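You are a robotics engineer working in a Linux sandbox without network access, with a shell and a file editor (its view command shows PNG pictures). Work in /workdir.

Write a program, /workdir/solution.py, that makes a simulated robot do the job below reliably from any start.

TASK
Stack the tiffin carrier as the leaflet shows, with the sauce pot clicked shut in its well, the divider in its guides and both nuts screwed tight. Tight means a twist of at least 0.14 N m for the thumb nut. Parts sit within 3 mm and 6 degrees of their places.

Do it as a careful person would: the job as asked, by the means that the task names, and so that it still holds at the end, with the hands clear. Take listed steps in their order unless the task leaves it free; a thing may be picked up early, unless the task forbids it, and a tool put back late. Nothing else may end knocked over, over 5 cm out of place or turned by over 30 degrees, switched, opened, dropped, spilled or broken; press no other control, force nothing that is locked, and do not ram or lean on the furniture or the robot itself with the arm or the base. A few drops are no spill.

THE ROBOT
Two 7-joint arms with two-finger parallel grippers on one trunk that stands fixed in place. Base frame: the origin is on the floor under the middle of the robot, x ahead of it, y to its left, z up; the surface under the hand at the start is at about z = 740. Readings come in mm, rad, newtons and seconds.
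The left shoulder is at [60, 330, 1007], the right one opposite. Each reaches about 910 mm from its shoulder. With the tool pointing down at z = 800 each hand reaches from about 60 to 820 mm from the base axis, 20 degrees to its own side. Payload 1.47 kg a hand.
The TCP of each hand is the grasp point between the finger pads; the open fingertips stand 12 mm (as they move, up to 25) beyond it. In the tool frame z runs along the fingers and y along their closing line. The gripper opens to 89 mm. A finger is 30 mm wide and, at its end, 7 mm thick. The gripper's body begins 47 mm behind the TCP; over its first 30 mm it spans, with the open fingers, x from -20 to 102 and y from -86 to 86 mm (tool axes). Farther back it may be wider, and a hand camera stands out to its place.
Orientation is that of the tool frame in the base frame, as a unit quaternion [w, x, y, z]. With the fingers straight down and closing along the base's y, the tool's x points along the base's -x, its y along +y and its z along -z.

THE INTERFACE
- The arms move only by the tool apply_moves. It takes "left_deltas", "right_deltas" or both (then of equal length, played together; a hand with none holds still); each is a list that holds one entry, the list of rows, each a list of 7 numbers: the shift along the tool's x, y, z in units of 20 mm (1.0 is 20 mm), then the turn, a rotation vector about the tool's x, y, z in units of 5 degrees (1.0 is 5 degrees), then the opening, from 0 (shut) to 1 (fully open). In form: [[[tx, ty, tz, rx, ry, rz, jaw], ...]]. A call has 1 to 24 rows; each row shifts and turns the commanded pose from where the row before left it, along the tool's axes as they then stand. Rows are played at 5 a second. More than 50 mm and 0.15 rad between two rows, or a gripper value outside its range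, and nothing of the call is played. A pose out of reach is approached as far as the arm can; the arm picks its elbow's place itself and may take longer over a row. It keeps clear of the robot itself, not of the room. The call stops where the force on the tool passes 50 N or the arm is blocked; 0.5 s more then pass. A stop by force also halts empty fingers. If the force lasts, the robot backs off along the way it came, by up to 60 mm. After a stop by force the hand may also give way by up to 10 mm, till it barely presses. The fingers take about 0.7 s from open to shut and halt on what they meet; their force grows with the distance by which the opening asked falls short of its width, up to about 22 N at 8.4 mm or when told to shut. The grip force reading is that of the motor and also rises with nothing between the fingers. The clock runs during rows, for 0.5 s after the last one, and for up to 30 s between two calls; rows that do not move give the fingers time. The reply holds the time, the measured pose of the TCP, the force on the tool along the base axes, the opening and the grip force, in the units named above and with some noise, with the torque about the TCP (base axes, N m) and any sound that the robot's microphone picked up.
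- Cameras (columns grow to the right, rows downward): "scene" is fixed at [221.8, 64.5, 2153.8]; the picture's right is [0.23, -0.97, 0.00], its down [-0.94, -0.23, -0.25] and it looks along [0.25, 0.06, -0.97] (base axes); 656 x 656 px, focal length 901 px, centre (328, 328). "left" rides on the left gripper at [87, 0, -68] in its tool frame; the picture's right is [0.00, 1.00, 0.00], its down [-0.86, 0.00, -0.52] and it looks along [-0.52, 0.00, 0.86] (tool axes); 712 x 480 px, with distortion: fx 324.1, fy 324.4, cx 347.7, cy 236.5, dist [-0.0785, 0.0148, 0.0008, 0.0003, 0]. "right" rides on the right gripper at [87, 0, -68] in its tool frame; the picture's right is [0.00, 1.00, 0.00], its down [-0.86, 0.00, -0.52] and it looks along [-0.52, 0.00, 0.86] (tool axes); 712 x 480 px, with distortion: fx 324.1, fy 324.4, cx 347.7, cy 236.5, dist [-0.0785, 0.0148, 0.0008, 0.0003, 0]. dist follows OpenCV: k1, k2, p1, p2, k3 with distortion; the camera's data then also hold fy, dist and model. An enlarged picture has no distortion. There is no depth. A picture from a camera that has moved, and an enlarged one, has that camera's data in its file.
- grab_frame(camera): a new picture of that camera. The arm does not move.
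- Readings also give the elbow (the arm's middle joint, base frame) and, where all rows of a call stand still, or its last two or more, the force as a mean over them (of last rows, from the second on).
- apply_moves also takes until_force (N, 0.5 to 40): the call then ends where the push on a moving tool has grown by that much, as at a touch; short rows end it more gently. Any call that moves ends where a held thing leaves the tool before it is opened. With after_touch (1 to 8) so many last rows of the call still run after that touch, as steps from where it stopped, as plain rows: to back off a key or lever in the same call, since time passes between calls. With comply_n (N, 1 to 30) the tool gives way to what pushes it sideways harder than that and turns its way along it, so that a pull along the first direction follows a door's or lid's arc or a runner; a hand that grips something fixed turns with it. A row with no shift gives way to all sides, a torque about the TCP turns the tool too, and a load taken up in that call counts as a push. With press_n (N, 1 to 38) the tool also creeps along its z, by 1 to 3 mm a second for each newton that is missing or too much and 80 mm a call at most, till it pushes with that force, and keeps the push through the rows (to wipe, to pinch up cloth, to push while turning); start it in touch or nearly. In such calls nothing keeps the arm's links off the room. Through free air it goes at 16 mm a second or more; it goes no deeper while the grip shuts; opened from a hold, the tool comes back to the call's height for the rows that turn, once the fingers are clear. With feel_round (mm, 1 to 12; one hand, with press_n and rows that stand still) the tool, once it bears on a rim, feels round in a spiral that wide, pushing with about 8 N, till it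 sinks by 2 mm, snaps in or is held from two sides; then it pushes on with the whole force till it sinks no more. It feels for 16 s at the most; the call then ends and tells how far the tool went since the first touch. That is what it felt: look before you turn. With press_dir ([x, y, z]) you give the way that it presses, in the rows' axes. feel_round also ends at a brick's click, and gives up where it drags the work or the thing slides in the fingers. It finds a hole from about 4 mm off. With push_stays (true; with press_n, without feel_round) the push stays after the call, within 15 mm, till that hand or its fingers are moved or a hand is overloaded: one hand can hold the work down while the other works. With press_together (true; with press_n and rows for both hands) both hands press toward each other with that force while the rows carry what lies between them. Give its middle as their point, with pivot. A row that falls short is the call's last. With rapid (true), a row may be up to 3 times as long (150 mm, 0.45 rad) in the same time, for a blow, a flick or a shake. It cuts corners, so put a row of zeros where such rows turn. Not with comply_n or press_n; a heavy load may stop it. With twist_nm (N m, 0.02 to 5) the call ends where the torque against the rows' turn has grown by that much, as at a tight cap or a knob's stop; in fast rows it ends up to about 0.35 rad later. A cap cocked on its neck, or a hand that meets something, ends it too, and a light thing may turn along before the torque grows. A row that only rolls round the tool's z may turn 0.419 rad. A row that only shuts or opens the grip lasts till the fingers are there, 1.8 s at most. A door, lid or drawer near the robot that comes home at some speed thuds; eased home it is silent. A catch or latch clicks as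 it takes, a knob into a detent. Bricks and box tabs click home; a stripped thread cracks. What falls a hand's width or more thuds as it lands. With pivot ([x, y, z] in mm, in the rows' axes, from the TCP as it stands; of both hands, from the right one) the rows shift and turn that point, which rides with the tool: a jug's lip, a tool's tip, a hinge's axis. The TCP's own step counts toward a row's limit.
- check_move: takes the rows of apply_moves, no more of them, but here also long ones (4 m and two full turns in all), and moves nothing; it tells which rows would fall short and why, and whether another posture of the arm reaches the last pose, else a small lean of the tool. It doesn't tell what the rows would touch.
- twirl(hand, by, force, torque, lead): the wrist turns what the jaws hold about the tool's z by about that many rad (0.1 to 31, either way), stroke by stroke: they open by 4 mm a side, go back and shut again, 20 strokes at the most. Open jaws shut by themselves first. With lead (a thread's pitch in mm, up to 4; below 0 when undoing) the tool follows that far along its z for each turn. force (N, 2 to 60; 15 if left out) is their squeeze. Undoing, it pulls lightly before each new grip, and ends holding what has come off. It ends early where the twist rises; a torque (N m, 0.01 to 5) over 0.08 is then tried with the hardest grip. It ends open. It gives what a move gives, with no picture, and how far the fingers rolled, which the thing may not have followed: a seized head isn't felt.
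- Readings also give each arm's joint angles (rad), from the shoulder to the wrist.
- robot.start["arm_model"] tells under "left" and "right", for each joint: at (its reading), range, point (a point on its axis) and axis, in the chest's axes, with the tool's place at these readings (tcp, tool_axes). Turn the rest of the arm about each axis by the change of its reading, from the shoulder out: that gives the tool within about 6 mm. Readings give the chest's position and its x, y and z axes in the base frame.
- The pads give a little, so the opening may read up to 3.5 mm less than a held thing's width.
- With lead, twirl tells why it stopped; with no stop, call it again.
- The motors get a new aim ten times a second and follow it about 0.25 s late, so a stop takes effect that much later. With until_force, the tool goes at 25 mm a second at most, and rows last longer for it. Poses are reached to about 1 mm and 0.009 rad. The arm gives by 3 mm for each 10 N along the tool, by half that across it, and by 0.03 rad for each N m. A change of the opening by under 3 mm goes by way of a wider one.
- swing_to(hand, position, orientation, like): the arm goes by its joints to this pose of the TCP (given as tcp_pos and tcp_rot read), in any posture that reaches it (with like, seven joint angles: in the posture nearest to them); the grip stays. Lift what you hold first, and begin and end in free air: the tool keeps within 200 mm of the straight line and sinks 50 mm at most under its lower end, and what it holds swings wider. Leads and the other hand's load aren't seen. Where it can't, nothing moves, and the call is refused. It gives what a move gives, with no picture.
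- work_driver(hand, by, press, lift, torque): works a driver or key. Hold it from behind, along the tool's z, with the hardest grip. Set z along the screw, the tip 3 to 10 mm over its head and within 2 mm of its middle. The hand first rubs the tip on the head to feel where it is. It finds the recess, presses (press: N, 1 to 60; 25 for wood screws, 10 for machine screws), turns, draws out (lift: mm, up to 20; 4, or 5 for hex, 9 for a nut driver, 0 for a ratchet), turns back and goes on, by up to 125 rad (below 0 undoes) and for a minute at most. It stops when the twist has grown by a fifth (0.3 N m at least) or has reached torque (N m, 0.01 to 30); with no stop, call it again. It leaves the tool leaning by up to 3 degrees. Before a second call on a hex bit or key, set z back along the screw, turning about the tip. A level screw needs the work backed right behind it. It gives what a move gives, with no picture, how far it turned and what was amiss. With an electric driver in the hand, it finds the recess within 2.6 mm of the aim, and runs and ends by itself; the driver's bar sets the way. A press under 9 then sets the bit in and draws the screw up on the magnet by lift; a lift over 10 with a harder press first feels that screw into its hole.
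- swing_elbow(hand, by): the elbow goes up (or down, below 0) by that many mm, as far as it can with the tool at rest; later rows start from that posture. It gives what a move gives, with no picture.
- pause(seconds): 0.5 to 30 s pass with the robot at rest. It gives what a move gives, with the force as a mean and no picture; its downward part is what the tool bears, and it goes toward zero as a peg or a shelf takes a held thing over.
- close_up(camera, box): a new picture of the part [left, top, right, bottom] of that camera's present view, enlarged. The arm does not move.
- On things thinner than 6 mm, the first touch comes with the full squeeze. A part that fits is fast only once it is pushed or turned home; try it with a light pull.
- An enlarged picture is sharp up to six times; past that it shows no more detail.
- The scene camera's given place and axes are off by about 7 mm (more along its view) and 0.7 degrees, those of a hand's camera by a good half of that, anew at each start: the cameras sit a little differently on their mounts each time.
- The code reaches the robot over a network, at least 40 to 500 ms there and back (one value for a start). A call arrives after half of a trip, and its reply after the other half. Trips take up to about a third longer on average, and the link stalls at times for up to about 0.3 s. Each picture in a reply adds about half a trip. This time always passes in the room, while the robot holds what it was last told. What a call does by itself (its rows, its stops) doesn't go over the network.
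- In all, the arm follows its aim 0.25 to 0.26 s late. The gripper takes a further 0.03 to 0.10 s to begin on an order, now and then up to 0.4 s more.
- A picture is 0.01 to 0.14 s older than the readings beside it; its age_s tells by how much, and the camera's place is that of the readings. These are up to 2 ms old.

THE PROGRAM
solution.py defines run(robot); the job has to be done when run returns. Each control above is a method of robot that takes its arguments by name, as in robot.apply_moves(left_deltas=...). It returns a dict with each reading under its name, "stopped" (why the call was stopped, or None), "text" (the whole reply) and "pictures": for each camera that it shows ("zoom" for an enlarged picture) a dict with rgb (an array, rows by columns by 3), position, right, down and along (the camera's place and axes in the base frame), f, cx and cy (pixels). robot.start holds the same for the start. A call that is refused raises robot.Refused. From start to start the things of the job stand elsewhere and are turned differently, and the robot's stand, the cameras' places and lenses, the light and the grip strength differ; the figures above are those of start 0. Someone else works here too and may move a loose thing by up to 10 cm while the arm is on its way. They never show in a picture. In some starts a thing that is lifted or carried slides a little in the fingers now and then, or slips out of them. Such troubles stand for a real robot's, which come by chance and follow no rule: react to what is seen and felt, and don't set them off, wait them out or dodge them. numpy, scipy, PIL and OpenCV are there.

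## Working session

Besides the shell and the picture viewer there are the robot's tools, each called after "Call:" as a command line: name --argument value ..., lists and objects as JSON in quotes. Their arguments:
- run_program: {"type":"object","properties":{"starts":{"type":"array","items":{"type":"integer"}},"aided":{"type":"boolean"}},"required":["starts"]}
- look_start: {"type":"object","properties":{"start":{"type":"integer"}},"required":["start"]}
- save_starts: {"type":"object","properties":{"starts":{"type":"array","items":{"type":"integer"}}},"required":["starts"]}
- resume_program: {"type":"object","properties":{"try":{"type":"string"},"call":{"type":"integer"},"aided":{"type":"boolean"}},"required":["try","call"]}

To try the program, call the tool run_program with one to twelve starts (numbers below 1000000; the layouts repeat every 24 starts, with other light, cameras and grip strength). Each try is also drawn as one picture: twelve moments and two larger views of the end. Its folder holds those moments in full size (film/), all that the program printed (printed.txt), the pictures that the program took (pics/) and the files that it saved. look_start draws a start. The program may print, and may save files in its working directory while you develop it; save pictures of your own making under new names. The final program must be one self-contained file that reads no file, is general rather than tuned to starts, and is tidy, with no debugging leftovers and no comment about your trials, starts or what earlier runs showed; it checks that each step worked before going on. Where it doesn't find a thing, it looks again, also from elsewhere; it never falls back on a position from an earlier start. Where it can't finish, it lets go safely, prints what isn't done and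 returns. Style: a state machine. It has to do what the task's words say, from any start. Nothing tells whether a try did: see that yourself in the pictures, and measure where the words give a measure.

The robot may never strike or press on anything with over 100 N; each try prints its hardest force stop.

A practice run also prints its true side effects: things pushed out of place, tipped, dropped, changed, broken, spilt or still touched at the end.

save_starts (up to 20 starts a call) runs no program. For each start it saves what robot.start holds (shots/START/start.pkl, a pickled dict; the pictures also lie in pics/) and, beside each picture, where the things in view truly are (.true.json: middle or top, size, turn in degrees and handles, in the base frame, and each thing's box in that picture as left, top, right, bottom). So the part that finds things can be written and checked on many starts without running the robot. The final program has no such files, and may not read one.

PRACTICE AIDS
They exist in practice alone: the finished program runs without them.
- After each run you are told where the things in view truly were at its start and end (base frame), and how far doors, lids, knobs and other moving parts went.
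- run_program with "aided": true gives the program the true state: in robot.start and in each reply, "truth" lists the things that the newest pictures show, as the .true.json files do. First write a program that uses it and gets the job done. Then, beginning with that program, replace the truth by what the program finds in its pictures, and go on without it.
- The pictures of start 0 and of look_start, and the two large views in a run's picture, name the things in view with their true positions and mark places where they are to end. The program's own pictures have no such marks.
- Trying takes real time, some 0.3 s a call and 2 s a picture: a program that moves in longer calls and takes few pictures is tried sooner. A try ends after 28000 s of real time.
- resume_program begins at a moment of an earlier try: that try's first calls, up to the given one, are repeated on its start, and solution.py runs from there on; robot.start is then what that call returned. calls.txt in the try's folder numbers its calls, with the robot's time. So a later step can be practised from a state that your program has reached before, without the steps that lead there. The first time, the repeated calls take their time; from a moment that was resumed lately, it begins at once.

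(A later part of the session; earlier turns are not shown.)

```bash
cd /workdir; cat src/e_arm.py src/f_plan.py
```

```text
# ---------------------------------------------------------------------------------------- arms

FULL_OPENING = 89.0
RELEASE = 8.0
CRUISE_Z = 1025.0
LONGEST_REACH = 641.0
SWING_GAPS = np.array([25.0, 15.0])
FROM_ABOVE, ASLANT = (31, 20, 42, 10, 53, 0, 64), (-10, 72, 0, 64)
PARKED = {'left': ((330, 320, 1060), -0.5), 'right': ((270, -480, 1060), 1.1)}
JOINT_AXES = np.array([Z_AXIS, Y_AXIS] * 3 + [Z_AXIS])
FLANGE_TO_TOOL = np.diag([-1.0, -1.0, 1.0])
# The left forearm as balls, from the wrist back along z; the right one is its mirror image.
FOREARM = np.array([(0, -30, 0, 43), (0, 0, 0, 45), (0, 50, 0, 44), (0, 45, -60, 42), (0, 25, -120, 45),
                    (0, 0, -180, 48)], float)


def euler_zyz(rotation):
    return np.array([np.arctan2(rotation[1, 2], rotation[0, 2]), np.arccos(np.clip(rotation[2, 2], -1, 1)),
                     np.arctan2(rotation[2, 1], -rotation[2, 0])])


class Linkage:
    """The kinematics of one arm, from the robot's own model of it."""

    def __init__(self, model, chest):
        place, points, axes = np.eye(4), [], []
        for point, axis, angle in zip(np.array(model['point']), unit(np.array(model['axis'])), model['at']):
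            points.append(moved(place, point))
            axes.append(place[:3, :3] @ axis)
            place = place @ pose(point - turn(-angle * axis) @ point, turn(-angle * axis))
        self.shoulder = np.array(chest) + points[1]
        self.upper, self.fore = points[3] - points[1], points[5] - points[3]
        self.hand = moved(place, model['tcp']) - points[5]
        self.signs = np.sign((np.array(axes) * JOINT_AXES).sum(1))
        self.low, self.high = np.array(model['range']).T
        self.outward = np.sign(self.shoulder[1])

    def forward(self, joints):
        """The tool's pose, and the elbow and the forearm as balls."""
        turns = list(itertools.accumulate(map(turn, JOINT_AXES * (self.signs * joints)[:, None]), np.matmul))
        elbow = self.shoulder + turns[2] @ self.upper
        wrist = elbow + turns[3] @ self.fore
        balls = np.vstack([[*elbow + 100 * self.outward * turns[3][:, 1], 45],
                           carried(pose(wrist, turns[4]), FOREARM * [1, self.outward, 1, 1])])
        return pose(wrist + turns[5] @ self.hand, turns[6] @ FLANGE_TO_TOOL), balls

    def nudged(self, joints, position):
        """A posture near this one that brings the tool toward a position."""
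        for _ in range(6):
            here, *beside = (self.forward(joints + step)[0][:3, 3] for step in 1e-4 * np.eye(8, 7, -1))
            step = np.linalg.pinv((beside - here).T / 1e-4) @ (position - here)
            joints = np.clip(joints + np.clip(step, -0.2, 0.2), self.low + 0.2, self.high - 0.2)
        return joints

    def stretch(self, tool):
        """About how far the wrist is from the shoulder at this pose."""
        along = tool[:3, 2]
        way = tool[:3, 3] - self.hand[2] * along - self.shoulder
        level = unit(way * [1, 1, 0])
        return np.linalg.norm(way + self.hand[0] * unit(level - (level @ along) * along))

    def solve(self, tool, swivel):
        """The posture that reaches a pose with the elbow swung in from the top by `swivel`, or None."""
        if self.stretch(tool) > LONGEST_REACH + 4:
            return None
        along, upper, fore = tool[:3, 2], np.linalg.norm(self.upper), np.linalg.norm(self.fore)
        way = tool[:3, 3] - self.hand[2] * along - self.shoulder
        forearm = unit(way * [1, 1, 0])
        for _ in range(10):
            wrist = way + self.hand[0] * unit(forearm - (forearm @ along) * along)
            length, ray = min(np.linalg.norm(wrist), upper + fore - 1), unit(wrist)
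            up = unit(Z_AXIS - ray[2] * ray)
            bend = np.cos(swivel) * up - np.sin(swivel) * self.outward * np.cross(up, ray)
            share = (upper ** 2 - fore ** 2 + length ** 2) / (2 * length)
            elbow = share * ray + np.sqrt(max(upper ** 2 - share ** 2, 0)) * bend
            hinge = np.cross(bend, ray)
            forearm = turn(-hinge * np.arctan2(self.fore[0], self.fore[2])) @ unit(wrist - elbow)
        spine = turn(-hinge * np.arctan2(self.upper[0], self.upper[2])) @ unit(elbow)
        upper_arm = np.column_stack([np.cross(hinge, spine), hinge, spine])
        bent = np.arctan2(forearm @ upper_arm[:, 0], forearm @ spine) % (2 * np.pi)
        at_wrist = euler_zyz((upper_arm @ turn(Y_AXIS * bent)).T @ tool[:3, :3] @ FLANGE_TO_TOOL)
        if np.linalg.norm(wrist) > LONGEST_REACH or at_wrist[1] < 0.35 or abs(at_wrist[0]) > 1.8:
            return None
        at_shoulder = euler_zyz(upper_arm)
        # Of the shoulder's two mirror postures always the same is taken, so that swings stay small.
        if np.cos(at_shoulder[0] - np.arctan2(way[1], way[0]) + (self.outward > 0) * np.pi / 2) < 0:
            at_shoulder = wrap(at_shoulder * [1, -1, 1] + [np.pi, 0, np.pi])
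        joints = self.signs * np.r_[at_shoulder, bent, at_wrist]
        return joints if (joints > self.low + 0.2).all() and (joints < self.high - 0.2).all() else None


class Camera:
    """A hand's camera: where it sits, how it renders colour, and its pictures."""

    def __init__(self, robot, arm):
        self.robot, self.name, self.arm = robot, arm.side, arm
        self.shot = robot.start['pictures'][arm.side]
        given = pose(self.shot['position'], np.column_stack([self.shot[k] for k in ('right', 'down', 'along')]))
        self.mount = inverse(arm.tool) @ given
        self.neutral, self.calibrated = (0.0, 0.0), False
        self.neutral = neutral_tint(self.view(self.shot))

    def view(self, shot):
        tool = self.arm.tool
        return View(shot, tool @ self.mount, self.neutral, tool, self.arm.width)

    def aimed(self, target, distance, heading, lean):
        """The tool's pose at which this camera looks at a point from that far."""
        rotation = tool_down(heading, lean, heading)
        return pose(target - rotation @ (self.mount[:3, 3] + distance * self.mount[:3, 2]), rotation)

    def wide(self):
        self.arm.rest()
        return self.view(self.robot.grab_frame(camera=self.name)['pictures'][self.name])

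    def close(self, points, margin):
        """An enlarged picture of these points with `margin` mm round them."""
        self.arm.rest()
        whole = self.view(self.shot)
        pixels = whole.project(points)
        spare = margin * whole.focal[0] / np.maximum(whole.depth(points), 30)[:, None]
        low, high = np.maximum((pixels - spare).min(0), 0), np.minimum((pixels + spare).max(0), whole.size)
        size = whole.size * np.clip(((high - low) / whole.size).max(), 1 / 6, 1)
        corner = np.clip((low + high - size) / 2, 0, whole.size - size)
        box = [int(round(value)) for value in (*corner, *(corner + size))]
        return self.view(self.robot.close_up(camera=self.name, box=box)['pictures']['zoom'])

    def of(self, edges, place, margin=8.0):
        """An enlarged picture of a model's edges."""
        return self.close(edge_points(edges, place, (self.arm.tool @ self.mount)[:3, 3]), margin)


@dataclass
class Readings:
    """The robot's newest readings, shared by both arms, and the number of snaps heard so far."""
    values: dict
    snaps: int = 0


@dataclass
class Load:
    """A part in the fingers: its pose in the tool's frame, that pose as the camera reads it, its width."""
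    kind: Kind
    hold: np.ndarray
    seen: np.ndarray
    width: float


class Arm:
    """One arm with its gripper and camera."""

    def __init__(self, robot, side, readings, room):
        self.robot, self.side, self.readings, self.room = robot, side, readings, room
        self.linkage = Linkage(robot.start['arm_model'][side], robot.start['chest position'])
        self.opening = FULL_OPENING
        self.load = None
        self.at_rest = True
        self.aim = self.tool
        self.camera = Camera(robot, self)

    def reading(self, name):
        return np.array(self.readings.values[f'{self.side}_{name}'], float)

    @property
    def tool(self):
        return pose(self.reading('tcp_pos'), Rotation.from_quat(np.roll(self.reading('tcp_rot'), -1)).as_matrix())

    @property
    def width(self):
        return float(self.reading('width'))

    @property
    def holds_load(self):
        return self.load is not None and self.width > 0.6 * self.load.width

    @property
    def balls(self):
        hand = hand_balls(max(self.width, self.opening))
        return hand if self.load is None else np.vstack([hand, load_balls(self.load.kind, self.load.hold)])

    def call(self, control, **arguments):
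        """Use one of the robot's controls, keep its readings, and return why it stopped, if it did."""
        try:
            reply = getattr(self.robot, control)(**arguments)
        except self.robot.Refused as refusal:
            raise NoWay(f'the {self.side} arm refused a move: {refusal}') from None
        self.readings.values, self.at_rest = reply, control == 'pause'
        self.readings.snaps += any(line.startswith('heard') and ('snap' in line or 'click' in line)
                                   for line in reply['text'].splitlines())
        if not self.at_rest:
            self.aim = self.tool
        return reply['stopped']

    def rest(self):
        if not self.at_rest:
            self.call('pause', seconds=0.5)

    def twist(self):
        """The torque that holds the tool back from turning clockwise, as a mean of three readings."""
        torques = [self.reading('ft_torque')[2]]
        for _ in range(2):
            self.call('pause', seconds=0.5)
            torques.append(self.reading('ft_torque')[2])
        return float(np.mean(torques))

    def play(self, path, **options):
        """Move through these poses, one row each; return why the move stopped, if it did.

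        Rows start from the commanded pose, which the measured one scatters round; `aim` keeps track of it.
        """
        rows = []
        for before, after in zip([self.aim, *path], path):
            step = inverse(before) @ after
            row = [*(step[:3, 3] / 20), *(rotvec_of(step) / (5 * DEG)), self.opening / FULL_OPENING]
            rows.append([round(float(value), 6) for value in row])
        for first in range(0, len(rows), 24):
            stop = self.call('apply_moves', **{f'{self.side}_deltas': [rows[first:first + 24]]}, **options)
            if stop:
                return stop
        if 'comply_n' not in options and 'press_n' not in options:
            self.keep_aim(path[-1])
        return None

    def keep_aim(self, commanded):
        miss = np.linalg.norm(commanded[:3, 3] - self.tool[:3, 3])
        if miss < 8:
            self.aim = between(commanded, self.tool, 0.15 / max(miss, 1))

    def line(self, goal, step, start=None):
        start = self.aim if start is None else start
        count = max(np.linalg.norm(goal[:3, 3] - start[:3, 3]) / step,
                    np.linalg.norm(rotvec_of(inverse(start) @ goal)) / min(0.12, 0.01 * step), 1)
        count = int(np.ceil(count))
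        return [between(start, goal, (k + 1) / count) for k in range(count)]

    def glide(self, *goals, step=25.0):
        """Move along straight lines through free air."""
        path = []
        for goal in goals:
            path += self.line(goal, step, path[-1] if path else None)
        stop = self.play(path)
        if stop:
            raise Trouble(f'the {self.side} hand was stopped: {stop}')

    def grip(self, opening):
        self.opening = float(np.clip(opening, 0, FULL_OPENING))
        self.play([self.aim] * 2)

    def wall_gap(self, joints):
        _, y, _, radii = self.linkage.forward(joints)[1].T
        return self.room.wall_y - (y + radii).max()

    def arm_gap(self, postures):
        """The least gap round the elbow and the forearm in these postures; -inf if one is missing."""
        if any(joints is None for joints in postures):
            return -np.inf
        return self.room.gap(np.vstack([self.linkage.forward(joints)[1] for joints in postures]))

    def posture(self, tool):
        """Joint angles for a pose that keep the arm off the wall, or None.

        Near the shoulder the elbow drifts outward as the hand goes down, so there the left one starts farther in.
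        """
        span = np.linalg.norm((tool[:3, 3] - self.linkage.shoulder)[:2])
        for swivel in (np.interp(span, (400, 540), (50, 30)), 50, 70) if self.side == 'left' else (0, -20):
            joints = self.linkage.solve(tool, swivel * DEG)
            if joints is not None and self.wall_gap(joints) > 22:
                return joints
        return None

    def column(self, tool):
        """Poses from this one up to cruising height, drawn in as far as the arm's reach demands."""
        poses = [tool]
        limit = max(self.linkage.stretch(tool), LONGEST_REACH - 12)
        while poses[-1][2, 3] < CRUISE_Z - 1:
            higher = raised(poses[-1], min(25.0, CRUISE_Z - poses[-1][2, 3]))
            while self.linkage.stretch(higher) > limit + 2:
                higher = shifted(higher, 2 * unit((self.linkage.shoulder - higher[:3, 3]) * [1, 1, 0]))
            poses.append(higher)
        return poses

    def rise(self):
        poses = self.column(self.tool)[1:]
        if poses:
            self.glide(*poses, step=30)

    def _gaps(self, *postures):
        """The least gaps round the hand and round the arm in these postures."""
        tools = [self.linkage.forward(joints)[0] for joints in postures]
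        return np.array([self.room.clearance(tools, self.balls), self.arm_gap(postures)])

    def _swing_is_safe(self, start, end):
        postures = np.linspace(start, end, 25)
        places = np.array([self.linkage.forward(joints)[0][:3, 3] for joints in postures])
        strays = np.linalg.norm(places - np.linspace(places[0], places[-1], len(places)), axis=1)
        return (strays.max() < 120 and places[:, 2].min() > min(places[0, 2], places[-1, 2]) - 35
                and (self._gaps(*postures) > np.minimum(SWING_GAPS, self._gaps(start, end) - 3)).all())

    def _route(self, start, end, depth=0):
        """Postures to swing through from one to another, each swing checked against the room."""
        if self._swing_is_safe(start, end):
            return [end]
        mirrored = start[1] * end[1] < 0 and abs(start[0] - end[0]) > 1.5
        # The shoulder changes between its mirror postures while the upper arm stands nearly upright.
        for inward in (0.0, 0.25, 0.5) if mirrored and depth == 0 else ():
            total = end[0] + end[2] - inward * self.linkage.outward * self.linkage.signs[0]
            roll = (start[6] + end[6]) / 2
            vias = [np.array([first, np.copysign(0.1, second), total - first, 1.8, 0, np.pi - 1.8, roll])
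                    for first, second in (start[:2], end[:2])]
            if (self._gaps(*vias) > SWING_GAPS).all() and all(map(self._swing_is_safe, [start, *vias], [*vias, end])):
                return [*vias, end]
< truncated lines 313-320 >
...       if via is None or (self._gaps(via) <= SWING_GAPS).any():
                continue
            before = self._route(start, via, depth + 1)
            after = None if before is None else self._route(via, end, depth + 1)
            if after is not None:
                return before + after
        return None

    def swing(self, goal):
        """Go to a pose through free air by the joints."""
        end = self.posture(goal)
        route = None if end is None else self._route(self.reading('joint angles'), end)
        if route is None:
            raise NoWay(f'the {self.side} arm has no clear way to {np.round(goal[:3, 3])}')
        for joints in route:
            tool = goal if joints is end else self.linkage.forward(joints)[0]
            stop = self.call('swing_to', hand=self.side, position=tool[:3, 3].tolist(), like=joints.tolist(),
                             orientation=np.roll(Rotation.from_matrix(tool[:3, :3]).as_quat(), 1).tolist())
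            if stop:
                raise Trouble(f'the {self.side} arm was stopped: {stop}')
            if joints is not end and np.abs(self.reading('joint angles') - joints).max() > 1:
                raise NoWay(f'the {self.side} arm has not taken the posture that its way needs')
        self.keep_aim(goal)

    def travel(self, goal):
        """Rise, swing over and come down to a pose."""
        self.rise()
        column = self.column(goal)
        self.swing(column[-1])
        if len(column) > 1:
            self.glide(*column[-2::-1], step=30)

    def reach_any(self, tools, move):
        """Move to the first of these poses that there is a way to; returns whether there was one."""
        for tool in tools:
            with contextlib.suppress(NoWay):
                move(tool)
                return True
        return False

    def bearing(self, point):
        way = point - self.linkage.shoulder
        return np.arctan2(way[1], way[0])

    def can_be_at(self, tool, gap=15.0):
        """Whether the arm reaches this pose from above with room to spare."""
        if self.arm_gap([self.posture(tool)]) < 20:
            return False
        column = self.column(tool)
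        return (all(self.posture(stage) is not None for stage in column[:0:-2])
                and self.room.clearance(column, self.balls) > gap)

    def viewpoints(self, target, distance=380, leans=FROM_ABOVE):
        """Poses from which the camera looks at a point, past the load if there is one."""
        shifts = [(0, 0, 0)]
        if self.load is not None:
            shifts = [(-50, side * 170, 0) for side in (-1, 1) if side * self.load.hold[1, 3] > -20]
        for lean, swerve, shift in itertools.product(leans, (0, 40, -40, 80, -80, 120, -120), shifts):
            tool = self.camera.aimed(target, distance, self.bearing(target) + swerve * DEG, lean * DEG) @ pose(shift)
            if self.can_be_at(tool, 25):
                yield tool

    def looks(self, target, distance=380, leans=FROM_ABOVE):
        """Wide views of a point, from one viewpoint after another."""
        self.rise()
        if self.load is None and self.opening < FULL_OPENING:
            self.grip(FULL_OPENING)
        tools = self.viewpoints(target, distance, leans)
        while self.reach_any(tools, self.travel):
            yield self.past_load(self.camera.wide())

    def calibrate_camera(self, tin):
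        """Correct the camera's mount from pictures of a tin taken from all round."""
        views, camera = [], self.camera
        middle = tin[:3, 3] + Z_AXIS * TIN_HEIGHT
        self.rise()
        for number, swerve in enumerate(np.linspace(-140, 140, 8) * DEG):
            leans = (0, 15, 30) if number % 2 else (35, 20, 5)
            distances = (200, 250, 300) if number % 4 < 2 else (320, 260, 200)
            tools = (camera.aimed(middle, distance, self.bearing(middle) + swerve, lean * DEG)
                     for lean in leans for distance in distances)
            if self.reach_any((tool for tool in tools if self.can_be_at(tool, 30)), self.swing):
                views.append(camera.of(tin_edges, tin, 22))
        if len(views) < 4 or calibrate(views, tin) < 0.8:
            raise Trouble(f'the {self.side} camera could not be calibrated')
        camera.mount, camera.calibrated = inverse(views[0].tool) @ views[0].camera, True

    def park(self):
        place, heading = PARKED[self.side]
        self.travel(pose(place, tool_down(heading)))

    def lower(self, goal, step, force, **options):
        """Move toward a pose till something is touched; returns whether it was."""
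        start = self.aim
        stop = self.play(self.line(goal, step), until_force=force, **options)
        if stop and not options:
            way = goal[:3, 3] - start[:3, 3]
            self.keep_aim(between(start, goal, (self.tool[:3, 3] - start[:3, 3]) @ way / (way @ way)))
        self.expect_load()
        return bool(stop)

    def rub(self, radius, force):
        """Circle round the present pose under a light push, so that a caught part finds its way in."""
        middle = self.aim
        circles = np.vstack([ring(radius / 2, 0, 6), ring(radius, 0, 8), ring(radius, 0, 8), np.zeros((2, 3))])
        self.play([shifted(middle, offset) for offset in circles], press_n=force)
        self.expect_load()

    def roll(self, middle, angle, row, **options):
        """Turn the tool about its z, by `row` a row, till it stands at `angle` to the pose `middle`.

        Returns whether it was stopped.
        """
        rest = angle - yaw_of(inverse(middle) @ self.aim)
        angles = np.linspace(0, rest, int(abs(rest) / row) + 2)[1:]
        return bool(self.play([self.aim @ level_pose((0, 0, 0), part) for part in angles], **options))

    def expect_load(self):
        if self.load is not None and not self.holds_load:
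            raise Trouble(f'the {self.load.kind.name} has left the fingers')

    def past_load(self, view):
        """The view with what the hand's load covers counted as hidden."""
        if self.load is not None:
            view.hide(moved(view.tool @ self.load.hold, self.load.kind.outline))
        return view


# ------------------------------------------------------------------------------------ planning

# How far to the left the right hand takes parts, and how far it carries them.
RIGHT_ARM_REACH, RIGHT_ARM_RANGE = 160.0, 80.0
LEANS = (0, 10, -10, 20, 30, 40, 50)
RIGHTING_LEAN = -26
PICK_SPARE = 18.0


@dataclass
class Pick:
    """A way to take a part: by which arm, with which grip, and where the tool sits on the part.

    `tip` is how the closing fingers tip the part, and `relayed` whether it has to be set down
    nearer and taken anew before it can go onto the carrier.
    """
    arm: Arm
    grip: Grip
    on_part: np.ndarray
    tip: np.ndarray
    relayed: bool = False

    @property
    def opening(self):
        return min(self.grip.width + PICK_SPARE, FULL_OPENING)

    def hover(self, place, back=55.0):
        tool = place @ self.on_part @ pose((0, 0, -back))
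        while self.arm.linkage.stretch(tool) > LONGEST_REACH - 6 and back > 0:
            tool = shifted(tool, 3 * unit((self.arm.linkage.shoulder - tool[:3, 3]) * [1, 1, 0]))
            back -= 3
        return tool

    def room_at(self, place):
        """The least gap round the arm and the open hand on the way down to the part; -inf if out of reach."""
        arm, tool = self.arm, place @ self.on_part
        if arm.posture(tool) is None:
            return -np.inf
        column = arm.column(self.hover(place))
        way = [between(tool, column[0], share) for share in (0, 0.25, 0.5, 0.75)] + column
        return min(arm.arm_gap([arm.posture(stage) for stage in (tool, *column[:-1:3], column[-1])]),
                   arm.room.clearance(way, hand_balls(self.opening)))


def ease(arm, tool):
    """How comfortable a pose is for the arm: away from full stretch and from its wrist's stop."""
    joints = arm.posture(tool)
    if joints is None:
        return -np.inf
    return -max(0, arm.linkage.stretch(tool) - 600) / 8 - 3 * max(0, abs(joints[6]) - 2.2) - 0.3 * abs(joints[6])


def best_pick(arm, place, grips, lean=0.0, skew=0.0, spare=5.0, failed=()):
    """The roomiest and easiest pick that leans by `lean` along the pads and `skew` across them, or None.

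    It leaves `spare` mm round the arm and of its reach, and is unlike the tool poses that `failed`.
    """
    rated = []
    for grip, roll in itertools.product(grips, {skew, -skew}):
        tip = pose((0, 0, 6)) @ pose(rotation=turn(X_AXIS * roll)) @ pose((0, 0, -6))
        for pick in (Pick(arm, grip, tip @ on_part, tip) for on_part in grip.tools(lean)):
            tool, gap = place @ pick.on_part, pick.room_at(place)
            if (gap > spare and arm.linkage.stretch(tool) < LONGEST_REACH - spare
                    and not any(alike(tool, other, 10, 20 * DEG) for other in failed)):
                rated.append((ease(arm, tool) + min(gap, 15), pick))
    return max(rated, key=lambda entry: entry[0])[1] if rated else None


def picks(left, right, kind, place, failed):
    """The ways to take a part, the plainest first.

    The divider does not stand by itself, so the left hand leans as far as it must to take it.
    A part that has tipped over is taken so that it can be stood up, or else laid better first.
    """
    arms = (left, right) if place[1, 3] < RIGHT_ARM_REACH else (left,)
    tipped = tipped_as(kind, place)
    if kind is DIVIDER:
        tries = [(left, kind.grips, lean, skew, False) for skew in (0, 2, 4, 6, 9, 12, 16) for lean in (0, 10, 20, 30)]
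    elif tipped:
        tries = [(arm, [tipped.righting], RIGHTING_LEAN, 0, True) for arm in arms]
        tries += [(arm, tipped.grips, lean, 0, True) for lean in LEANS for arm in arms]
    else:
        tries = [(left, kind.grips[:1], 0, 0, False)]
        tries += [(arm, kind.grips, lean, 0, True) for lean in LEANS for arm in arms]
    for spare, (arm, grips, lean, skew, relayed) in itertools.product((4.0, 0.0), tries):
        pick = best_pick(arm, place, grips, lean * DEG, skew * DEG, spare, failed)
        if pick is not None:
            pick.relayed = relayed
            yield pick


def free_place(pick, assembler, kind, place, failed):
    """A spot near `place` where this pick can set the part down and the assembling arm can take it, or None."""
    leftmost = 420 if pick.arm is assembler else RIGHT_ARM_RANGE
    points = grid_points((380, 720), (-160, leftmost), TABLE_Z, 20).reshape(-1, 3)
    width = assembler.room.free_round(points) - min(kind.radius, 60)
    span = np.linalg.norm((points - assembler.linkage.shoulder)[:, :2], axis=1)
    merit = np.minimum(width, 45) - np.linalg.norm(points - place[:3, 3], axis=1) / 10
    merit[(width < 10) | (span > 660)] = -np.inf
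    lay, grips, lean = level_pose, kind.grips[:1], 0.0
    tipped = tipped_as(kind, place)
    if tipped and pick.grip in tipped.grips:
        lay, grips, lean = tipped.at, [tipped.righting], RIGHTING_LEAN * DEG
    for index in np.argsort(-merit)[:min(120, np.isfinite(merit).sum())]:
        for swerve in sorted(range(-180, 180, 30), key=abs):
            target = lay(points[index], yaw_of(place) + swerve * DEG)
            tool = target @ pick.on_part
            if (assembler.room.free_round(moved(target, kind.outline)).min() > 7 and pick.room_at(target) > 6
                    and pick.arm.can_be_at(raised(tool, 60), -np.inf) and best_pick(assembler, target, grips, lean)
                    and not any(alike(tool, other, 50, 20 * DEG) for other in failed)):
                return target
    return None


def seats(step, base):
    """All poses at which a step's part sits right on the thing at `base`."""
    middle = moved(level_pose(base[:3, 3], yaw_of(base)), [step.x, 0, 0])
    turns = np.arange(24) * 15 * DEG if step.kind.round else (0, np.pi)
    return [level_pose([*middle[:2], TABLE_Z + step.z], yaw_of(base) + step.yaw + extra) for extra in turns]


def seat_like(step, base, like):
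    """The seat on the thing at `base` that is turned most like a given one."""
    return min(seats(step, base), key=lambda seat: abs(wrap(yaw_of(seat) - yaw_of(like))))


def over_posts(seat, load):
    """The tool's pose that holds its load straight over a seat, clear of the posts and the handle."""
    height = HANDLE_Z + HANDLE.height + 10 if load.kind is NUT else POST_TOP + 14
    return raised(seat, TABLE_Z + height - seat[2, 3]) @ inverse(load.hold)


def best_seat(arm, step, base):
    """The seat that leaves the hand most room beside the posts."""
    rated = []
    for seat in seats(step, base):
        tool, top = seat @ inverse(arm.load.hold), over_posts(seat, arm.load)
        comfort = min(ease(arm, tool), ease(arm, top))
        if comfort > -np.inf:
            way = [between(tool, top, share) for share in np.linspace(0, 1, 12)]
            gap = np.inf if step.kind is NUT else arm.room.clearance(
                way, hand_balls(arm.load.width + RELEASE), loose=False, lowest_pillar=TABLE_Z + POST_TOP - 1)
            if gap > 1:
                rated.append((comfort + min(gap, 15), seat))
    if not rated:
        raise Trouble(f'the hand cannot bring the {step.kind.name} to its seat as it holds it')
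    return max(rated, key=lambda entry: entry[0])[1]


def lookouts(arm, top, edges, base):
    """Up to three poses near `top` that together show the model at `base` past the hand's load."""
    options = []
    for back, aside in itertools.product((0, 45, 90, -45), (0, -60, 60, -120, 120, -170, 170)):
        tool = shifted(top, -back * unit(top[:3, 0] * [1, 1, 0]) + aside * top[:3, 1] * [1, 1, 0])
        view = arm.past_load(View(arm.camera.shot, tool @ arm.camera.mount, tool=tool, opening=arm.width))
        shown = view.shows(edge_points(edges, base, view.eye), 12)
        shares = np.array([part.mean() for part in np.array_split(shown, 12)])
        options.append((shares, np.hypot(back, aside) / 2500, tool))
    chosen, covered = [], np.zeros(12)
    while len(chosen) < 3 and covered.mean() < 0.8:
        options.sort(key=lambda option: option[1] - np.maximum(option[0], covered).mean())
        shares, _, tool = next((option for option in options if arm.can_be_at(option[2], 8)), (covered, 0, None))
        if np.maximum(shares, covered).mean() < covered.mean() + 0.1:
            break
        chosen.append(tool)
        covered = np.maximum(shares, covered)
    if not chosen:
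        raise Trouble('the hand finds no place to look at the carrier from')
    return chosen


def likeliest(points):
    """One point for each cluster of sightings, the most often seen first."""
    clusters = []
    for point in points:
        near = [cluster for cluster in clusters if np.linalg.norm(cluster[0] - point) < 30]
        if near:
            near[0].append(point)
        else:
            clusters.append([point])
    return [np.mean(cluster, 0) for cluster in sorted(clusters, key=len, reverse=True)]
```

```bash
cd /workdir; cat dev/log.sh; grep -n "STATE\|^==\|EXP\|TROUBLE" runs/034_start129/out.txt | cut -c1-160 | head -70
```

```text
#!/bin/bash
# log.sh RUN[:START] [FROM [TO]] : compact log
r=${1%%:*}; s=${1#*:}; [ "$s" = "$1" ] && s='*'
f=$(ls -d /workdir/runs/$(printf %03d $r)_start$s | head -1)/out.txt
awk -v a=${2:-0} -v b=${3:-99999} '{ if (match($0,/^  #[0-9]+/)) n=substr($0,4,RLENGTH-3)+0; if (n>=a && n<=b) print }' $f | grep -v -E "grab_frame|close_up" | cut -c1-${W:-230}
1:== state_survey step 0 call 0 real 0
63:== state_calibrate step 0 call 29 real 48
111:== state_find_carrier step 0 call 70 real 101
120:== state_find_part step 0 call 76 real 113
135:== state_pick step 0 call 87 real 127
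153:== state_align step 0 call 99 real 144
163:== state_enter step 0 call 106 real 161
182:== state_seat step 0 call 119 real 215
192:== state_check step 0 call 125 real 227
197:== state_find_part step 1 call 128 real 230
208:== state_pick step 1 call 135 real 239
227:== state_align step 1 call 147 real 258
239:EXP 0 close tin [0.06 0.62] -0.07 0.85 hold y [-2.7   0.04] dir 1.0
240:== state_slot step 1 call 156 real 280
280:!! TROUBLE state_slot the divider does not find its way into its guides
281:== state_recover step 1 call 182 real 341
287:== state_find_carrier step 1 call 187 real 356
294:== state_align step 1 call 192 real 366
309:EXP 0 close tin [0.4  0.72] -0.12 0.87 hold y [-2.7   0.04] dir 1.0
310:== state_slot step 1 call 201 real 382
350:!! TROUBLE state_slot the divider does not find its way into its guides
351:== state_recover step 1 call 227 real 442
356:== state_set_down step 1 call 231 real 454
357:!! TROUBLE state_set_down the left arm has no clear way to [ 714.  216. 1025.]
358:== state_recover step 1 call 231 real 454
360:== state_find_carrier step 1 call 232 real 455
367:== state_align step 1 call 237 real 461
379:EXP 0 close tin [0.12 0.86] -0.02 0.87 hold y [-2.7   0.04] dir 1.0
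380:== state_slot step 1 call 246 real 477
420:!! TROUBLE state_slot the divider does not find its way into its guides
421:== state_recover step 1 call 272 real 529
426:== state_set_down step 1 call 276 real 543
427:!! TROUBLE state_set_down the left arm has no clear way to [ 714.  216. 1025.]
428:== state_recover step 1 call 276 real 543
430:== state_find_carrier step 1 call 277 real 544
437:== state_align step 1 call 282 real 552
451:EXP 0 close tin [0.75 0.98] 0.06 0.86 hold y [-2.7   0.04] dir 1.0
452:== state_slot step 1 call 291 real 568
492:!! TROUBLE state_slot the divider does not find its way into its guides
493:== state_recover step 1 call 317 real 619
498:== state_set_down step 1 call 321 real 629
500:!! TROUBLE state_set_down the left arm has no clear way to [ 714.  216. 1025.]
501:== state_recover step 1 call 322 real 630
503:== state_find_carrier step 1 call 323 real 632
510:== state_align step 1 call 328 real 640
523:EXP 0 close tin [0.74 0.75] 0.07 0.88 hold y [-2.7   0.04] dir 1.0
524:== state_slot step 1 call 337 real 655
564:!! TROUBLE state_slot the divider does not find its way into its guides
565:== state_recover step 1 call 363 real 711
570:== state_set_down step 1 call 367 real 721
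571:!! TROUBLE state_set_down the left arm has no clear way to [ 714.  216. 1025.]
572:== state_give_up step 1 call 367 real 721
574:!! TROUBLE state_give_up the left arm has no clear way to [ 714.  216. 1025.]
575:== state_finish step 1 call 368 real 722
```

```bash
cd /workdir; sed -n 197,282p runs/034_start129/out.txt | cut -c1-200; tail -8 runs/034_start129/out.txt | cut -c1-200
```

```text
== state_find_part step 1 call 128 real 230
  #129 181s apply7 l [616.0, 126.3, 1024.8] w11.8 F[-0.8, 0.5, -0.8] M[0.0, 0.01, 0.04]  
  #130 182s apply2 l [616.0, 126.2, 1024.4] w88.6 F[0.14, 0.15, -0.26] M[0.04, 0.01, 0.0]  
  #131 185s swing l [720.9, 208.8, 1025.0] w88.6 F[-0.3, -0.2, -0.3] M[-0.02, 0.01, 0.04]  
  #132 186s apply1 l [720.6, 208.1, 1022.2] w88.6 F[-0.4, 0.3, 0.0] M[0.01, -0.03, -0.03]  
  #133 187s pause l [720.6, 208.1, 1022.1] w88.6 F[0.23, 0.08, 0.01] M[0.0, -0.02, -0.02]  
  #134 grab_frame 
 SPOT #134 divider: [761. 206.]
  #135 close_up [286, 196, 405, 276]
 FIT fit_level divider_edges #135 at [761.5  206.16 744.  ] yaw 80.2 tilt 0.0 moved [ 0.1  -0.15  0.  ] [ 0.    0.   -0.01] agree 0.93
 FIT fit_level divider_edges #135 at [761.36 205.37 744.  ] yaw 80.2 tilt 0.0 moved [-0.14 -0.79  0.  ] [ 0.  0. -0.] agree 0.93
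== state_pick step 1 call 135 real 239
 PICK left lean 0 skew 0 at [761.36 205.37 785.84] heading 80 gap 31.6 relay None
  #136 189s apply2 l [720.6, 208.1, 1022.1] w20.8 F[0.18, -0.17, 0.0] M[0.02, 0.0, 0.03]  
  #137 190s apply1 l [720.7, 208.0, 1024.7] w20.8 F[-0.8, -0.6, -0.9] M[0.02, -0.01, -0.01]  
  #138 193s swing l [700.7, 216.1, 1025.5] w20.8 F[0.4, 0.4, -0.2] M[0.05, 0.0, 0.02]  
  #139 195s apply8 l [752.3, 207.4, 840.9] w20.8 F[-0.6, 0.2, 0.4] M[-0.02, -0.03, 0.02]  
  #140 196s pause l [752.3, 207.3, 840.7] w20.8 F[0.01, -0.26, -0.45] M[-0.01, -0.03, -0.01]  
  #141 close_up [212, 117, 542, 339]
 FIT fit_level divider_edges #141 at [761.69 205.93 744.  ] yaw 80.3 tilt 0.0 moved [0.33 0.56 0.  ] [0.   0.   0.12] agree 0.89
 FIT fit_level divider_edges #141 at [761.76 206.73 744.  ] yaw 80.4 tilt 0.0 moved [0.07 0.79 0.  ] [0.  0.  0.1] agree 0.86
  #142 197s apply2 l [761.9, 206.8, 821.3] w20.8 F[0.0, -0.5, -0.4] M[-0.03, 0.05, 0.0]  
  #143 199s apply8 l [762.3, 206.6, 785.8] w20.8 F[-1.3, 0.0, 0.0] M[0.02, 0.01, -0.01] {'until_force': 6} 
  #144 201s apply2 l [762.3, 206.7, 785.4] w2.7 F[-0.13, 0.17, 0.0] M[-0.02, -0.03, -0.03]  
  #145 202s pause l [762.3, 206.7, 785.4] w2.7 F[0.27, 0.19, 0.12] M[0.02, 0.02, 0.02]  
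  #146 close_up [144, 148, 579, 440]
 FIT fit_level divider_edges #146 at [760.85 206.02 744.  ] yaw 78.5 tilt 0.0 moved [-0.9 -0.7  0. ] [ 0.    0.   -1.85] agree 0.67
 FIT fit_level divider_edges #146 at [760.84 206.02 744.  ] yaw 78.5 tilt 0.0 moved [-0.01  0.    0.  ] [ 0.    0.   -0.02] agree 0.67
 FIT read_hold divider_edges #146 at [761.07 205.65 743.95] yaw 78.7 tilt 1.0 moved [ 0.23 -0.37 -0.05] [-0.38  0.94  0.23] agree 0.67
  #147 203s apply4 l [762.1, 206.8, 810.6] w2.7 F[-0.1, 0.7, 0.2] M[0.03, -0.02, -0.02]  
== state_align step 1 call 147 real 258
  #148 206s apply9 l [708.7, 216.0, 1025.4] w2.7 F[0.1, 0.2, -0.1] M[0.01, 0.0, 0.02]  
  #149 209s swing l [542.7, 227.8, 1024.8] w2.7 F[1.0, -0.3, -1.1] M[0.04, -0.02, 0.0]  
  #150 210s apply2 l [542.5, 225.9, 978.5] w2.7 F[0.8, -0.3, -0.6] M[-0.01, 0.01, 0.03]  
  #151 211s pause l [542.7, 225.9, 978.8] w2.7 F[0.08, -0.01, -0.08] M[0.04, 0.02, -0.05]  
  #152 close_up [298, 16, 554, 188]
 FIT state_align tin_edges #152 at [576.12 160.78 748.  ] yaw 78.1 tilt 0.0 moved [-0.11 -0.7   0.  ] [ 0.    0.   -0.03] agree 0.82
  #153 213s apply4 l [577.0, 157.9, 979.1] w2.7 F[0.7, 0.7, 0.4] M[0.0, 0.03, 0.04]  
  #154 215s apply10 l [576.7, 159.3, 837.4] w2.7 F[0.5, -0.6, -0.5] M[0.01, 0.01, 0.01]  
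  #155 216s pause l [576.8, 159.3, 837.9] w2.7 F[0.14, -0.29, -0.09] M[-0.04, -0.01, -0.02]  
  #156 close_up [156, 124, 543, 385]
 FIT fit_level tin_edges #156 at [576.31 161.37 748.  ] yaw 78.1 tilt 0.0 moved [ 0.08 -0.1   0.  ] [ 0.   0.  -0.1] agree 0.85
EXP 0 close tin [0.06 0.62] -0.07 0.85 hold y [-2.7   0.04] dir 1.0
== state_slot step 1 call 156 real 280
  #157 218s apply2 l [576.8, 159.2, 835.7] w2.7 F[0.1, -0.3, -0.2] M[0.01, 0.02, -0.01]  
  #158 223s apply24 l [576.5, 159.6, 821.3] w2.7 F[0.2, 0.1, 0.0] M[-0.01, 0.04, 0.01] {'until_force': 2} stopped in row 24: TOUCH 
   height 27.9 tilt 0.1 (state_slot)
  #159 224s apply2 l [576.0, 159.8, 825.7] w2.7 F[0.8, -0.1, 0.5] M[-0.02, 0.02, -0.02]  
  #160 226s apply17 l [576.2, 159.4, 821.4] w2.7 F[0.1, 0.7, 1.4] M[0.04, 0.02, 0.01] {'until_force': 2} stopped in row 8: TOUCH 
   height 28.0 tilt 0.1 (state_slot)
  #161 227s apply2 l [576.4, 160.9, 825.4] w2.7 F[-0.5, -0.1, 0.1] M[-0.03, 0.02, -0.01]  
  #162 230s apply17 l [576.5, 160.1, 821.4] w2.7 F[0.4, 0.2, -0.4] M[0.0, 0.04, 0.01] {'until_force': 2} stopped in row 9: TOUCH 
   height 28.0 tilt 0.1 (state_slot)
  #163 231s apply2 l [575.8, 158.0, 825.0] w2.7 F[-0.3, 0.2, -0.1] M[0.02, 0.01, -0.03]  
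  #164 233s apply17 l [576.5, 158.7, 821.3] w2.7 F[-0.7, -0.7, 0.3] M[-0.02, -0.03, 0.01] {'until_force': 2} stopped in row 9: TOUCH 
   height 27.9 tilt 0.1 (state_slot)
  #165 234s apply2 l [576.8, 159.7, 826.4] w2.7 F[0.1, 0.1, 0.0] M[-0.03, -0.03, 0.01]  
  #166 237s apply17 l [576.6, 159.2, 821.4] w2.7 F[0.5, 0.3, 0.3] M[0.01, 0.02, 0.02] {'until_force': 2} stopped in row 10: TOUCH 
   height 28.0 tilt 0.1 (state_slot)
  #167 238s apply2 l [577.2, 159.6, 825.1] w2.7 F[-0.1, -0.3, -0.2] M[0.01, 0.03, 0.0]  
  #168 240s apply17 l [576.3, 160.0, 821.6] w2.7 F[-0.2, 0.2, 0.4] M[0.0, 0.02, -0.04] {'until_force': 2} stopped in row 9: TOUCH 
   height 28.2 tilt 0.1 (state_slot)
  #169 242s apply2 l [576.9, 159.3, 825.3] w2.7 F[0.5, 0.8, -0.1] M[-0.02, 0.0, -0.01]  
  #170 244s apply17 l [576.4, 159.7, 821.2] w2.7 F[-0.1, 0.1, 0.0] M[0.0, 0.04, -0.03] {'until_force': 2} stopped in row 9: TOUCH 
   height 27.8 tilt 0.1 (state_slot)
  #171 245s apply2 l [577.1, 158.9, 825.5] w2.7 F[0.3, 1.0, 0.3] M[0.04, 0.01, 0.02]  
  #172 248s apply17 l [577.1, 160.4, 821.3] w2.7 F[-0.3, 0.2, -0.2] M[0.03, 0.01, 0.0] {'until_force': 2} stopped in row 10: TOUCH 
   height 27.9 tilt 0.1 (state_slot)
  #173 249s apply2 l [576.5, 159.2, 824.9] w2.7 F[0.3, -0.2, 0.5] M[0.03, 0.03, 0.0]  
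  #174 251s apply17 l [577.0, 158.8, 821.4] w2.7 F[0.7, -0.2, -0.1] M[-0.03, 0.01, -0.01] {'until_force': 2} stopped in row 9: TOUCH 
   height 28.0 tilt 0.1 (state_slot)
  #175 252s apply2 l [577.3, 159.3, 825.3] w2.7 F[0.5, 0.6, 0.5] M[0.0, 0.01, -0.02]  
  #176 254s apply17 l [576.7, 159.8, 821.6] w2.7 F[0.1, -0.6, 0.9] M[0.03, -0.02, 0.02] {'until_force': 2} stopped in row 9: TOUCH 
   height 28.2 tilt 0.1 (state_slot)
  #177 256s apply2 l [576.7, 157.9, 825.0] w2.7 F[0.0, -0.2, 0.7] M[0.04, 0.04, 0.04]  
  #178 258s apply17 l [576.5, 158.0, 821.5] w2.7 F[0.8, -0.8, 0.2] M[0.0, 0.0, 0.01] {'until_force': 2} stopped in row 8: TOUCH 
   height 28.1 tilt 0.1 (state_slot)
  #179 259s apply2 l [576.8, 161.6, 826.7] w2.7 F[-0.1, 0.0, 0.0] M[0.03, -0.04, 0.03]  
  #180 261s apply17 l [577.4, 161.3, 821.5] w2.7 F[0.6, 0.6, -0.2] M[-0.01, 0.02, -0.02] {'until_force': 2} stopped in row 9: TOUCH 
   height 28.1 tilt 0.1 (state_slot)
  #181 262s apply2 l [576.1, 158.3, 825.6] w2.7 F[0.4, -0.1, 0.6] M[0.0, 0.02, -0.01]  
  #182 264s apply17 l [576.1, 157.9, 821.7] w2.7 F[0.3, -0.6, 0.7] M[0.01, -0.03, 0.02] {'until_force': 2} stopped in row 8: TOUCH 
   height 28.3 tilt 0.1 (state_slot)
!! TROUBLE state_slot the divider does not find its way into its guides
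== state_recover step 1 call 182 real 341
  #183 266s pause l [576.2, 157.9, 821.7] w2.7 F[-0.14, 0.21, 0.3] M[-0.01, -0.01, -0.02]  
!! TROUBLE state_give_up the left arm has no clear way to [ 714.  216. 1025.]
== state_finish step 1 call 368 real 722
  #369 580s apply24 l [576.5, 158.2, 904.7] w2.7 F[-0.1, 0.2, 0.5] M[-0.02, 0.02, -0.01] {'until_force': 3} 
  #370 584s apply24 l [575.1, 157.9, 821.6] w2.7 F[-0.3, -0.4, 2.1] M[-0.02, 0.0, 0.01] {'until_force': 3} stopped in row 19: TOUCH 
  #371 585s apply2 l [575.7, 158.7, 821.6] w10.8 F[-0.01, -0.12, 0.07] M[-0.02, 0.01, 0.0]  
  #372 587s apply4 l [575.9, 157.7, 865.8] w10.8 F[0.0, -0.9, -0.2] M[0.01, 0.02, 0.04]  
  #373 589s apply7 l [576.4, 157.7, 1025.9] w10.8 F[-0.2, 0.1, -0.5] M[-0.01, 0.0, 0.0]  
  #374 592s swing l [329.7, 320.2, 1059.3] w10.8 F[-0.1, 0.3, -0.2] M[0.0, -0.02, 0.0]  
```

```bash
cd /workdir; grep -n "^==\|EXP\|TROUBLE" runs/034_start127/out.txt | cut -c1-160 | head -24; n=$(grep -n "state_pick step 1" runs/034_start127/out.txt | head -1 | cut -d: -f1); sed -n "$n,+75p" runs/034_start127/out.txt | cut -c1-200
```

```text
1:== state_survey step 0 call 0 real 0
48:== state_calibrate step 0 call 18 real 35
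91:== state_find_carrier step 0 call 52 real 82
100:== state_find_part step 0 call 58 real 92
115:== state_pick step 0 call 69 real 107
133:== state_align step 0 call 81 real 125
145:== state_enter step 0 call 88 real 141
164:== state_seat step 0 call 101 real 194
175:== state_check step 0 call 107 real 206
180:== state_find_part step 1 call 110 real 211
191:== state_pick step 1 call 117 real 222
212:== state_align step 1 call 129 real 240
226:EXP 0 close tin [-0.46  0.09] 0.18 0.87 hold y [-0.44 -0.06] dir 1.0
227:== state_slot step 1 call 138 real 263
231:== state_seat step 1 call 141 real 274
239:== state_check_divider step 1 call 146 real 287
250:EXP 0 ok [0.83 0.21] 0.0 true [ 1.  0. -1.] 0 tin [623.0, 234.0, 770.0]
251:== state_retake step 1 call 153 real 298
261:!! TROUBLE state_retake the divider has left the fingers
262:== state_recover step 1 call 161 real 316
267:== state_find_carrier step 1 call 164 real 319
275:== state_find_part step 1 call 170 real 328
315:!! TROUBLE state_find_part the divider is nowhere to be seen
316:== state_recover step 1 call 202 real 366
== state_pick step 1 call 117 real 222
 PICK left lean 0 skew 0 at [726.55 250.57 785.84] heading 81 gap 17.2 relay None
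  #118 182s apply2 l [697.4, 258.5, 1019.9] w21.2 F[-0.07, 0.1, -0.25] M[-0.02, 0.03, 0.01]  
  #119 183s apply1 l [698.0, 258.2, 1024.6] w21.2 F[0.5, -0.7, -0.9] M[-0.01, 0.0, -0.01]  
  #120 186s swing l [702.5, 253.2, 1025.0] w21.2 F[-0.1, 0.8, -0.8] M[-0.03, 0.0, 0.01]  
  #121 188s apply8 l [728.8, 249.6, 841.7] w21.2 F[0.5, -0.1, 0.9] M[0.03, 0.01, 0.01]  
   miss [ 2.25 -0.97  0.86]
  #122 189s pause l [728.5, 249.6, 841.3] w21.2 F[0.01, 0.04, -0.16] M[0.0, -0.01, -0.01]  
  #123 close_up [181, 107, 509, 329]
 FIT fit_level divider_edges #123 at [726.28 252.37 744.  ] yaw 81.6 tilt 0.0 moved [-0.27  1.8   0.  ] [0.   0.   0.11] agree 0.88
 FIT fit_level divider_edges #123 at [726.02 250.7  744.  ] yaw 81.6 tilt 0.0 moved [-0.26 -1.67  0.  ] [0.   0.   0.05] agree 0.93
  #124 191s apply2 l [727.2, 250.7, 820.4] w21.2 F[-0.2, 0.0, -0.8] M[-0.03, 0.0, -0.03]  
  #125 193s apply7 l [725.4, 250.1, 785.4] w21.2 F[-0.2, -0.7, 0.0] M[-0.02, 0.0, 0.0] {'until_force': 6} 
  #126 194s apply2 l [725.5, 250.0, 785.7] w3.0 F[-0.07, 0.09, -0.03] M[0.01, 0.0, 0.01]  
  #127 196s pause l [725.5, 250.0, 785.7] w3.0 F[0.17, 0.2, 0.15] M[0.0, 0.02, 0.0]  
  #128 close_up [139, 134, 573, 426]
 FIT fit_level divider_edges #128 at [725.26 250.15 744.  ] yaw 81.3 tilt 0.0 moved [-0.76 -0.55  0.  ] [ 0.    0.   -0.29] agree 0.94
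 FIT fit_level divider_edges #128 at [725.21 250.16 744.  ] yaw 81.3 tilt 0.0 moved [-0.05  0.01  0.  ] [ 0.    0.   -0.05] agree 0.94
 FIT read_hold divider_edges #128 at [725.46 251.57 745.43] yaw 81.3 tilt 3.2 moved [0.25 1.41 1.43] [ 0.04 -3.16  0.09] agree 0.94
  #129 197s apply4 l [727.8, 250.9, 809.9] w3.0 F[0.5, 0.3, 0.2] M[-0.02, 0.01, 0.01]  
   miss [ 1.94  0.38 -0.86]
== state_align step 1 call 129 real 240
  #130 200s apply9 l [702.9, 254.3, 1025.2] w3.0 F[0.5, 0.6, -0.9] M[-0.01, 0.0, 0.0]  
  #131 203s swing l [579.1, 294.9, 1024.7] w3.0 F[0.1, 0.6, -0.4] M[0.01, -0.01, 0.01]  
  #132 204s apply2 l [578.9, 297.6, 979.7] w3.0 F[-0.4, 0.3, -0.6] M[-0.02, 0.01, 0.0]  
   miss [-0.28  2.22  0.  ]
  #133 205s pause l [579.7, 297.0, 979.2] w3.0 F[-0.05, 0.3, -0.15] M[0.02, -0.02, 0.0]  
  #134 close_up [299, 11, 554, 183]
 FIT state_align tin_edges #134 at [623.2  234.58 748.  ] yaw 88.6 tilt 0.0 moved [ 0.12 -0.21  0.  ] [ 0.    0.   -0.07] agree 0.83
  #135 207s apply4 l [624.4, 235.7, 978.9] w3.0 F[0.5, 0.1, -0.4] M[-0.03, 0.0, 0.02]  
   miss [ 1.32  1.43 -0.8 ]
  #136 210s apply10 l [622.3, 233.1, 836.5] w3.0 F[-0.3, 0.1, -0.2] M[-0.03, 0.0, 0.0]  
  #137 211s pause l [622.1, 232.8, 836.7] w3.0 F[0.16, 0.02, 0.01] M[-0.03, 0.02, 0.01]  
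  #138 close_up [149, 111, 537, 373]
 FIT fit_level tin_edges #138 at [622.74 234.68 748.  ] yaw 88.7 tilt 0.0 moved [-0.35 -0.12  0.  ] [0.   0.   0.11] agree 0.87
EXP 0 close tin [-0.46  0.09] 0.18 0.87 hold y [-0.44 -0.06] dir 1.0
== state_slot step 1 call 138 real 263
  #139 212s apply2 l [622.5, 234.1, 834.3] w3.0 F[-0.4, -0.3, 0.2] M[0.01, 0.0, 0.02]  
  #140 218s apply24 l [622.7, 233.9, 820.7] w3.0 F[0.1, 0.2, -0.5] M[0.01, 0.01, -0.03] {'until_force': 2} 
  #141 220s apply8 l [621.9, 234.1, 814.6] w3.0 F[-0.6, -0.4, 0.7] M[-0.01, -0.02, -0.02] {'until_force': 2} 
== state_seat step 1 call 141 real 274
   height 20.9 tilt 0.2 (state_seat)
  #142 221s apply2 l [622.7, 233.7, 813.7] w3.0 F[-0.2, -0.7, -0.8] M[0.04, 0.01, 0.0] {'until_force': 3} 
  #143 226s apply24 l [623.3, 234.3, 793.6] w3.0 F[-0.2, 0.0, -0.1] M[-0.02, 0.01, 0.01] {'until_force': 3.0} stopped in row 22: TOUCH 
  #144 227s pause l [623.3, 234.3, 793.6] w3.0 F[0.12, 0.03, 0.26] M[0.01, 0.03, -0.02]  
   height -0.1 tilt 0.2 (state_seat)
  #145 229s apply2 l [623.3, 234.3, 793.6] w10.8 F[0.02, -0.13, -0.1] M[-0.01, -0.02, -0.01]  
  #146 231s apply4 l [623.5, 233.3, 839.1] w10.8 F[0.0, 0.6, 1.3] M[-0.05, 0.02, -0.04]  
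== state_check_divider step 1 call 146 real 287
  #147 233s apply8 l [624.0, 232.2, 1023.7] w10.8 F[-0.2, 0.2, -0.1] M[0.03, -0.02, 0.01]  
  #148 235s apply2 l [624.2, 232.3, 1024.2] w88.8 F[0.21, -0.06, 0.0] M[0.01, 0.03, -0.05]  
  #149 237s swing l [611.1, 201.1, 1024.7] w88.8 F[-0.1, -0.4, -0.1] M[-0.02, 0.03, -0.02]  
  #150 239s apply4 l [610.6, 202.4, 927.5] w88.8 F[1.7, 0.4, 0.6] M[-0.02, 0.02, 0.05]  
  #151 240s pause l [610.3, 202.0, 927.5] w88.8 F[-0.08, 0.02, -0.35] M[-0.01, 0.03, -0.02]  
  #152 grab_frame 
  #153 close_up [178, 121, 520, 351]
 FIT fit_level tin_edges #153 at [623.07 234.13 748.  ] yaw 88.7 tilt 0.0 moved [-0.02 -0.66  0.  ] [0.   0.   0.07] agree 0.84
 FIT fit_level divider_edges #153 at [623.9  234.33 752.  ] yaw -1.3 tilt 0.0 moved [0.83 0.19 0.  ] [0.   0.   0.04] agree 0.98
 FIT fit_level divider_edges #153 at [623.9  234.33 752.  ] yaw -1.3 tilt 0.0 moved [ 0. -0.  0.] [0. 0. 0.] agree 0.98
EXP 0 ok [0.83 0.21] 0.0 true [ 1.  0. -1.] 0 tin [623.0, 234.0, 770.0]
== state_retake step 1 call 153 real 298
  #154 242s apply2 l [610.3, 202.0, 927.4] w10.1 F[0.05, 0.09, -0.16] M[-0.04, -0.02, -0.01]  
  #155 244s apply4 l [610.5, 204.0, 1023.5] w10.1 F[0.9, 0.2, 0.6] M[-0.02, 0.05, -0.02]  
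   miss [ 0.2  2.  -1.5]
  #156 247s swing l [624.1, 233.8, 1025.2] w10.1 F[0.6, 0.0, -0.8] M[0.0, 0.04, -0.02]  
  #157 249s apply8 l [623.9, 233.7, 827.5] w10.1 F[-0.9, -0.5, -0.3] M[0.02, -0.04, 0.0]  
  #158 252s apply12 l [623.0, 234.2, 793.0] w10.1 F[0.6, 0.7, 0.2] M[0.0, 0.02, 0.0] {'until_force': 4} 
  #159 253s apply2 l [623.1, 234.2, 792.2] w2.7 F[-0.01, 0.12, 0.12] M[0.02, 0.01, 0.03]  
  #160 255s pause l [623.1, 234.2, 792.2] w2.7 F[0.0, 0.07, -0.09] M[0.03, 0.02, 0.01]  
  #161 258s apply19 l [624.1, 234.1, 818.3] w0.1 F[-0.2, 0.0, 0.5] M[-0.03, -0.03, 0.01] {'until_force': 6} stopped in row 15: the held thing left the tool; the commanded pose is now the measured one
!! TROUBLE state_retake the divider has left the fingers
== state_recover step 1 call 161 real 316
  #162 259s pause l [624.1, 234.1, 818.1] w0.1 F[-0.17, -0.05, 0.03] M[-0.04, 0.02, 0.0]  
  #163 261s apply2 l [624.1, 234.1, 818.1] w8.0 F[-0.15, 0.06, 0.17] M[-0.03, 0.03, -0.02]  
  #164 263s apply9 l [624.4, 232.3, 1026.1] w8.0 F[0.2, 0.1, -0.5] M[0.02, 0.02, 0.0]  
   miss [ 0.3 -1.8  1.1]
```

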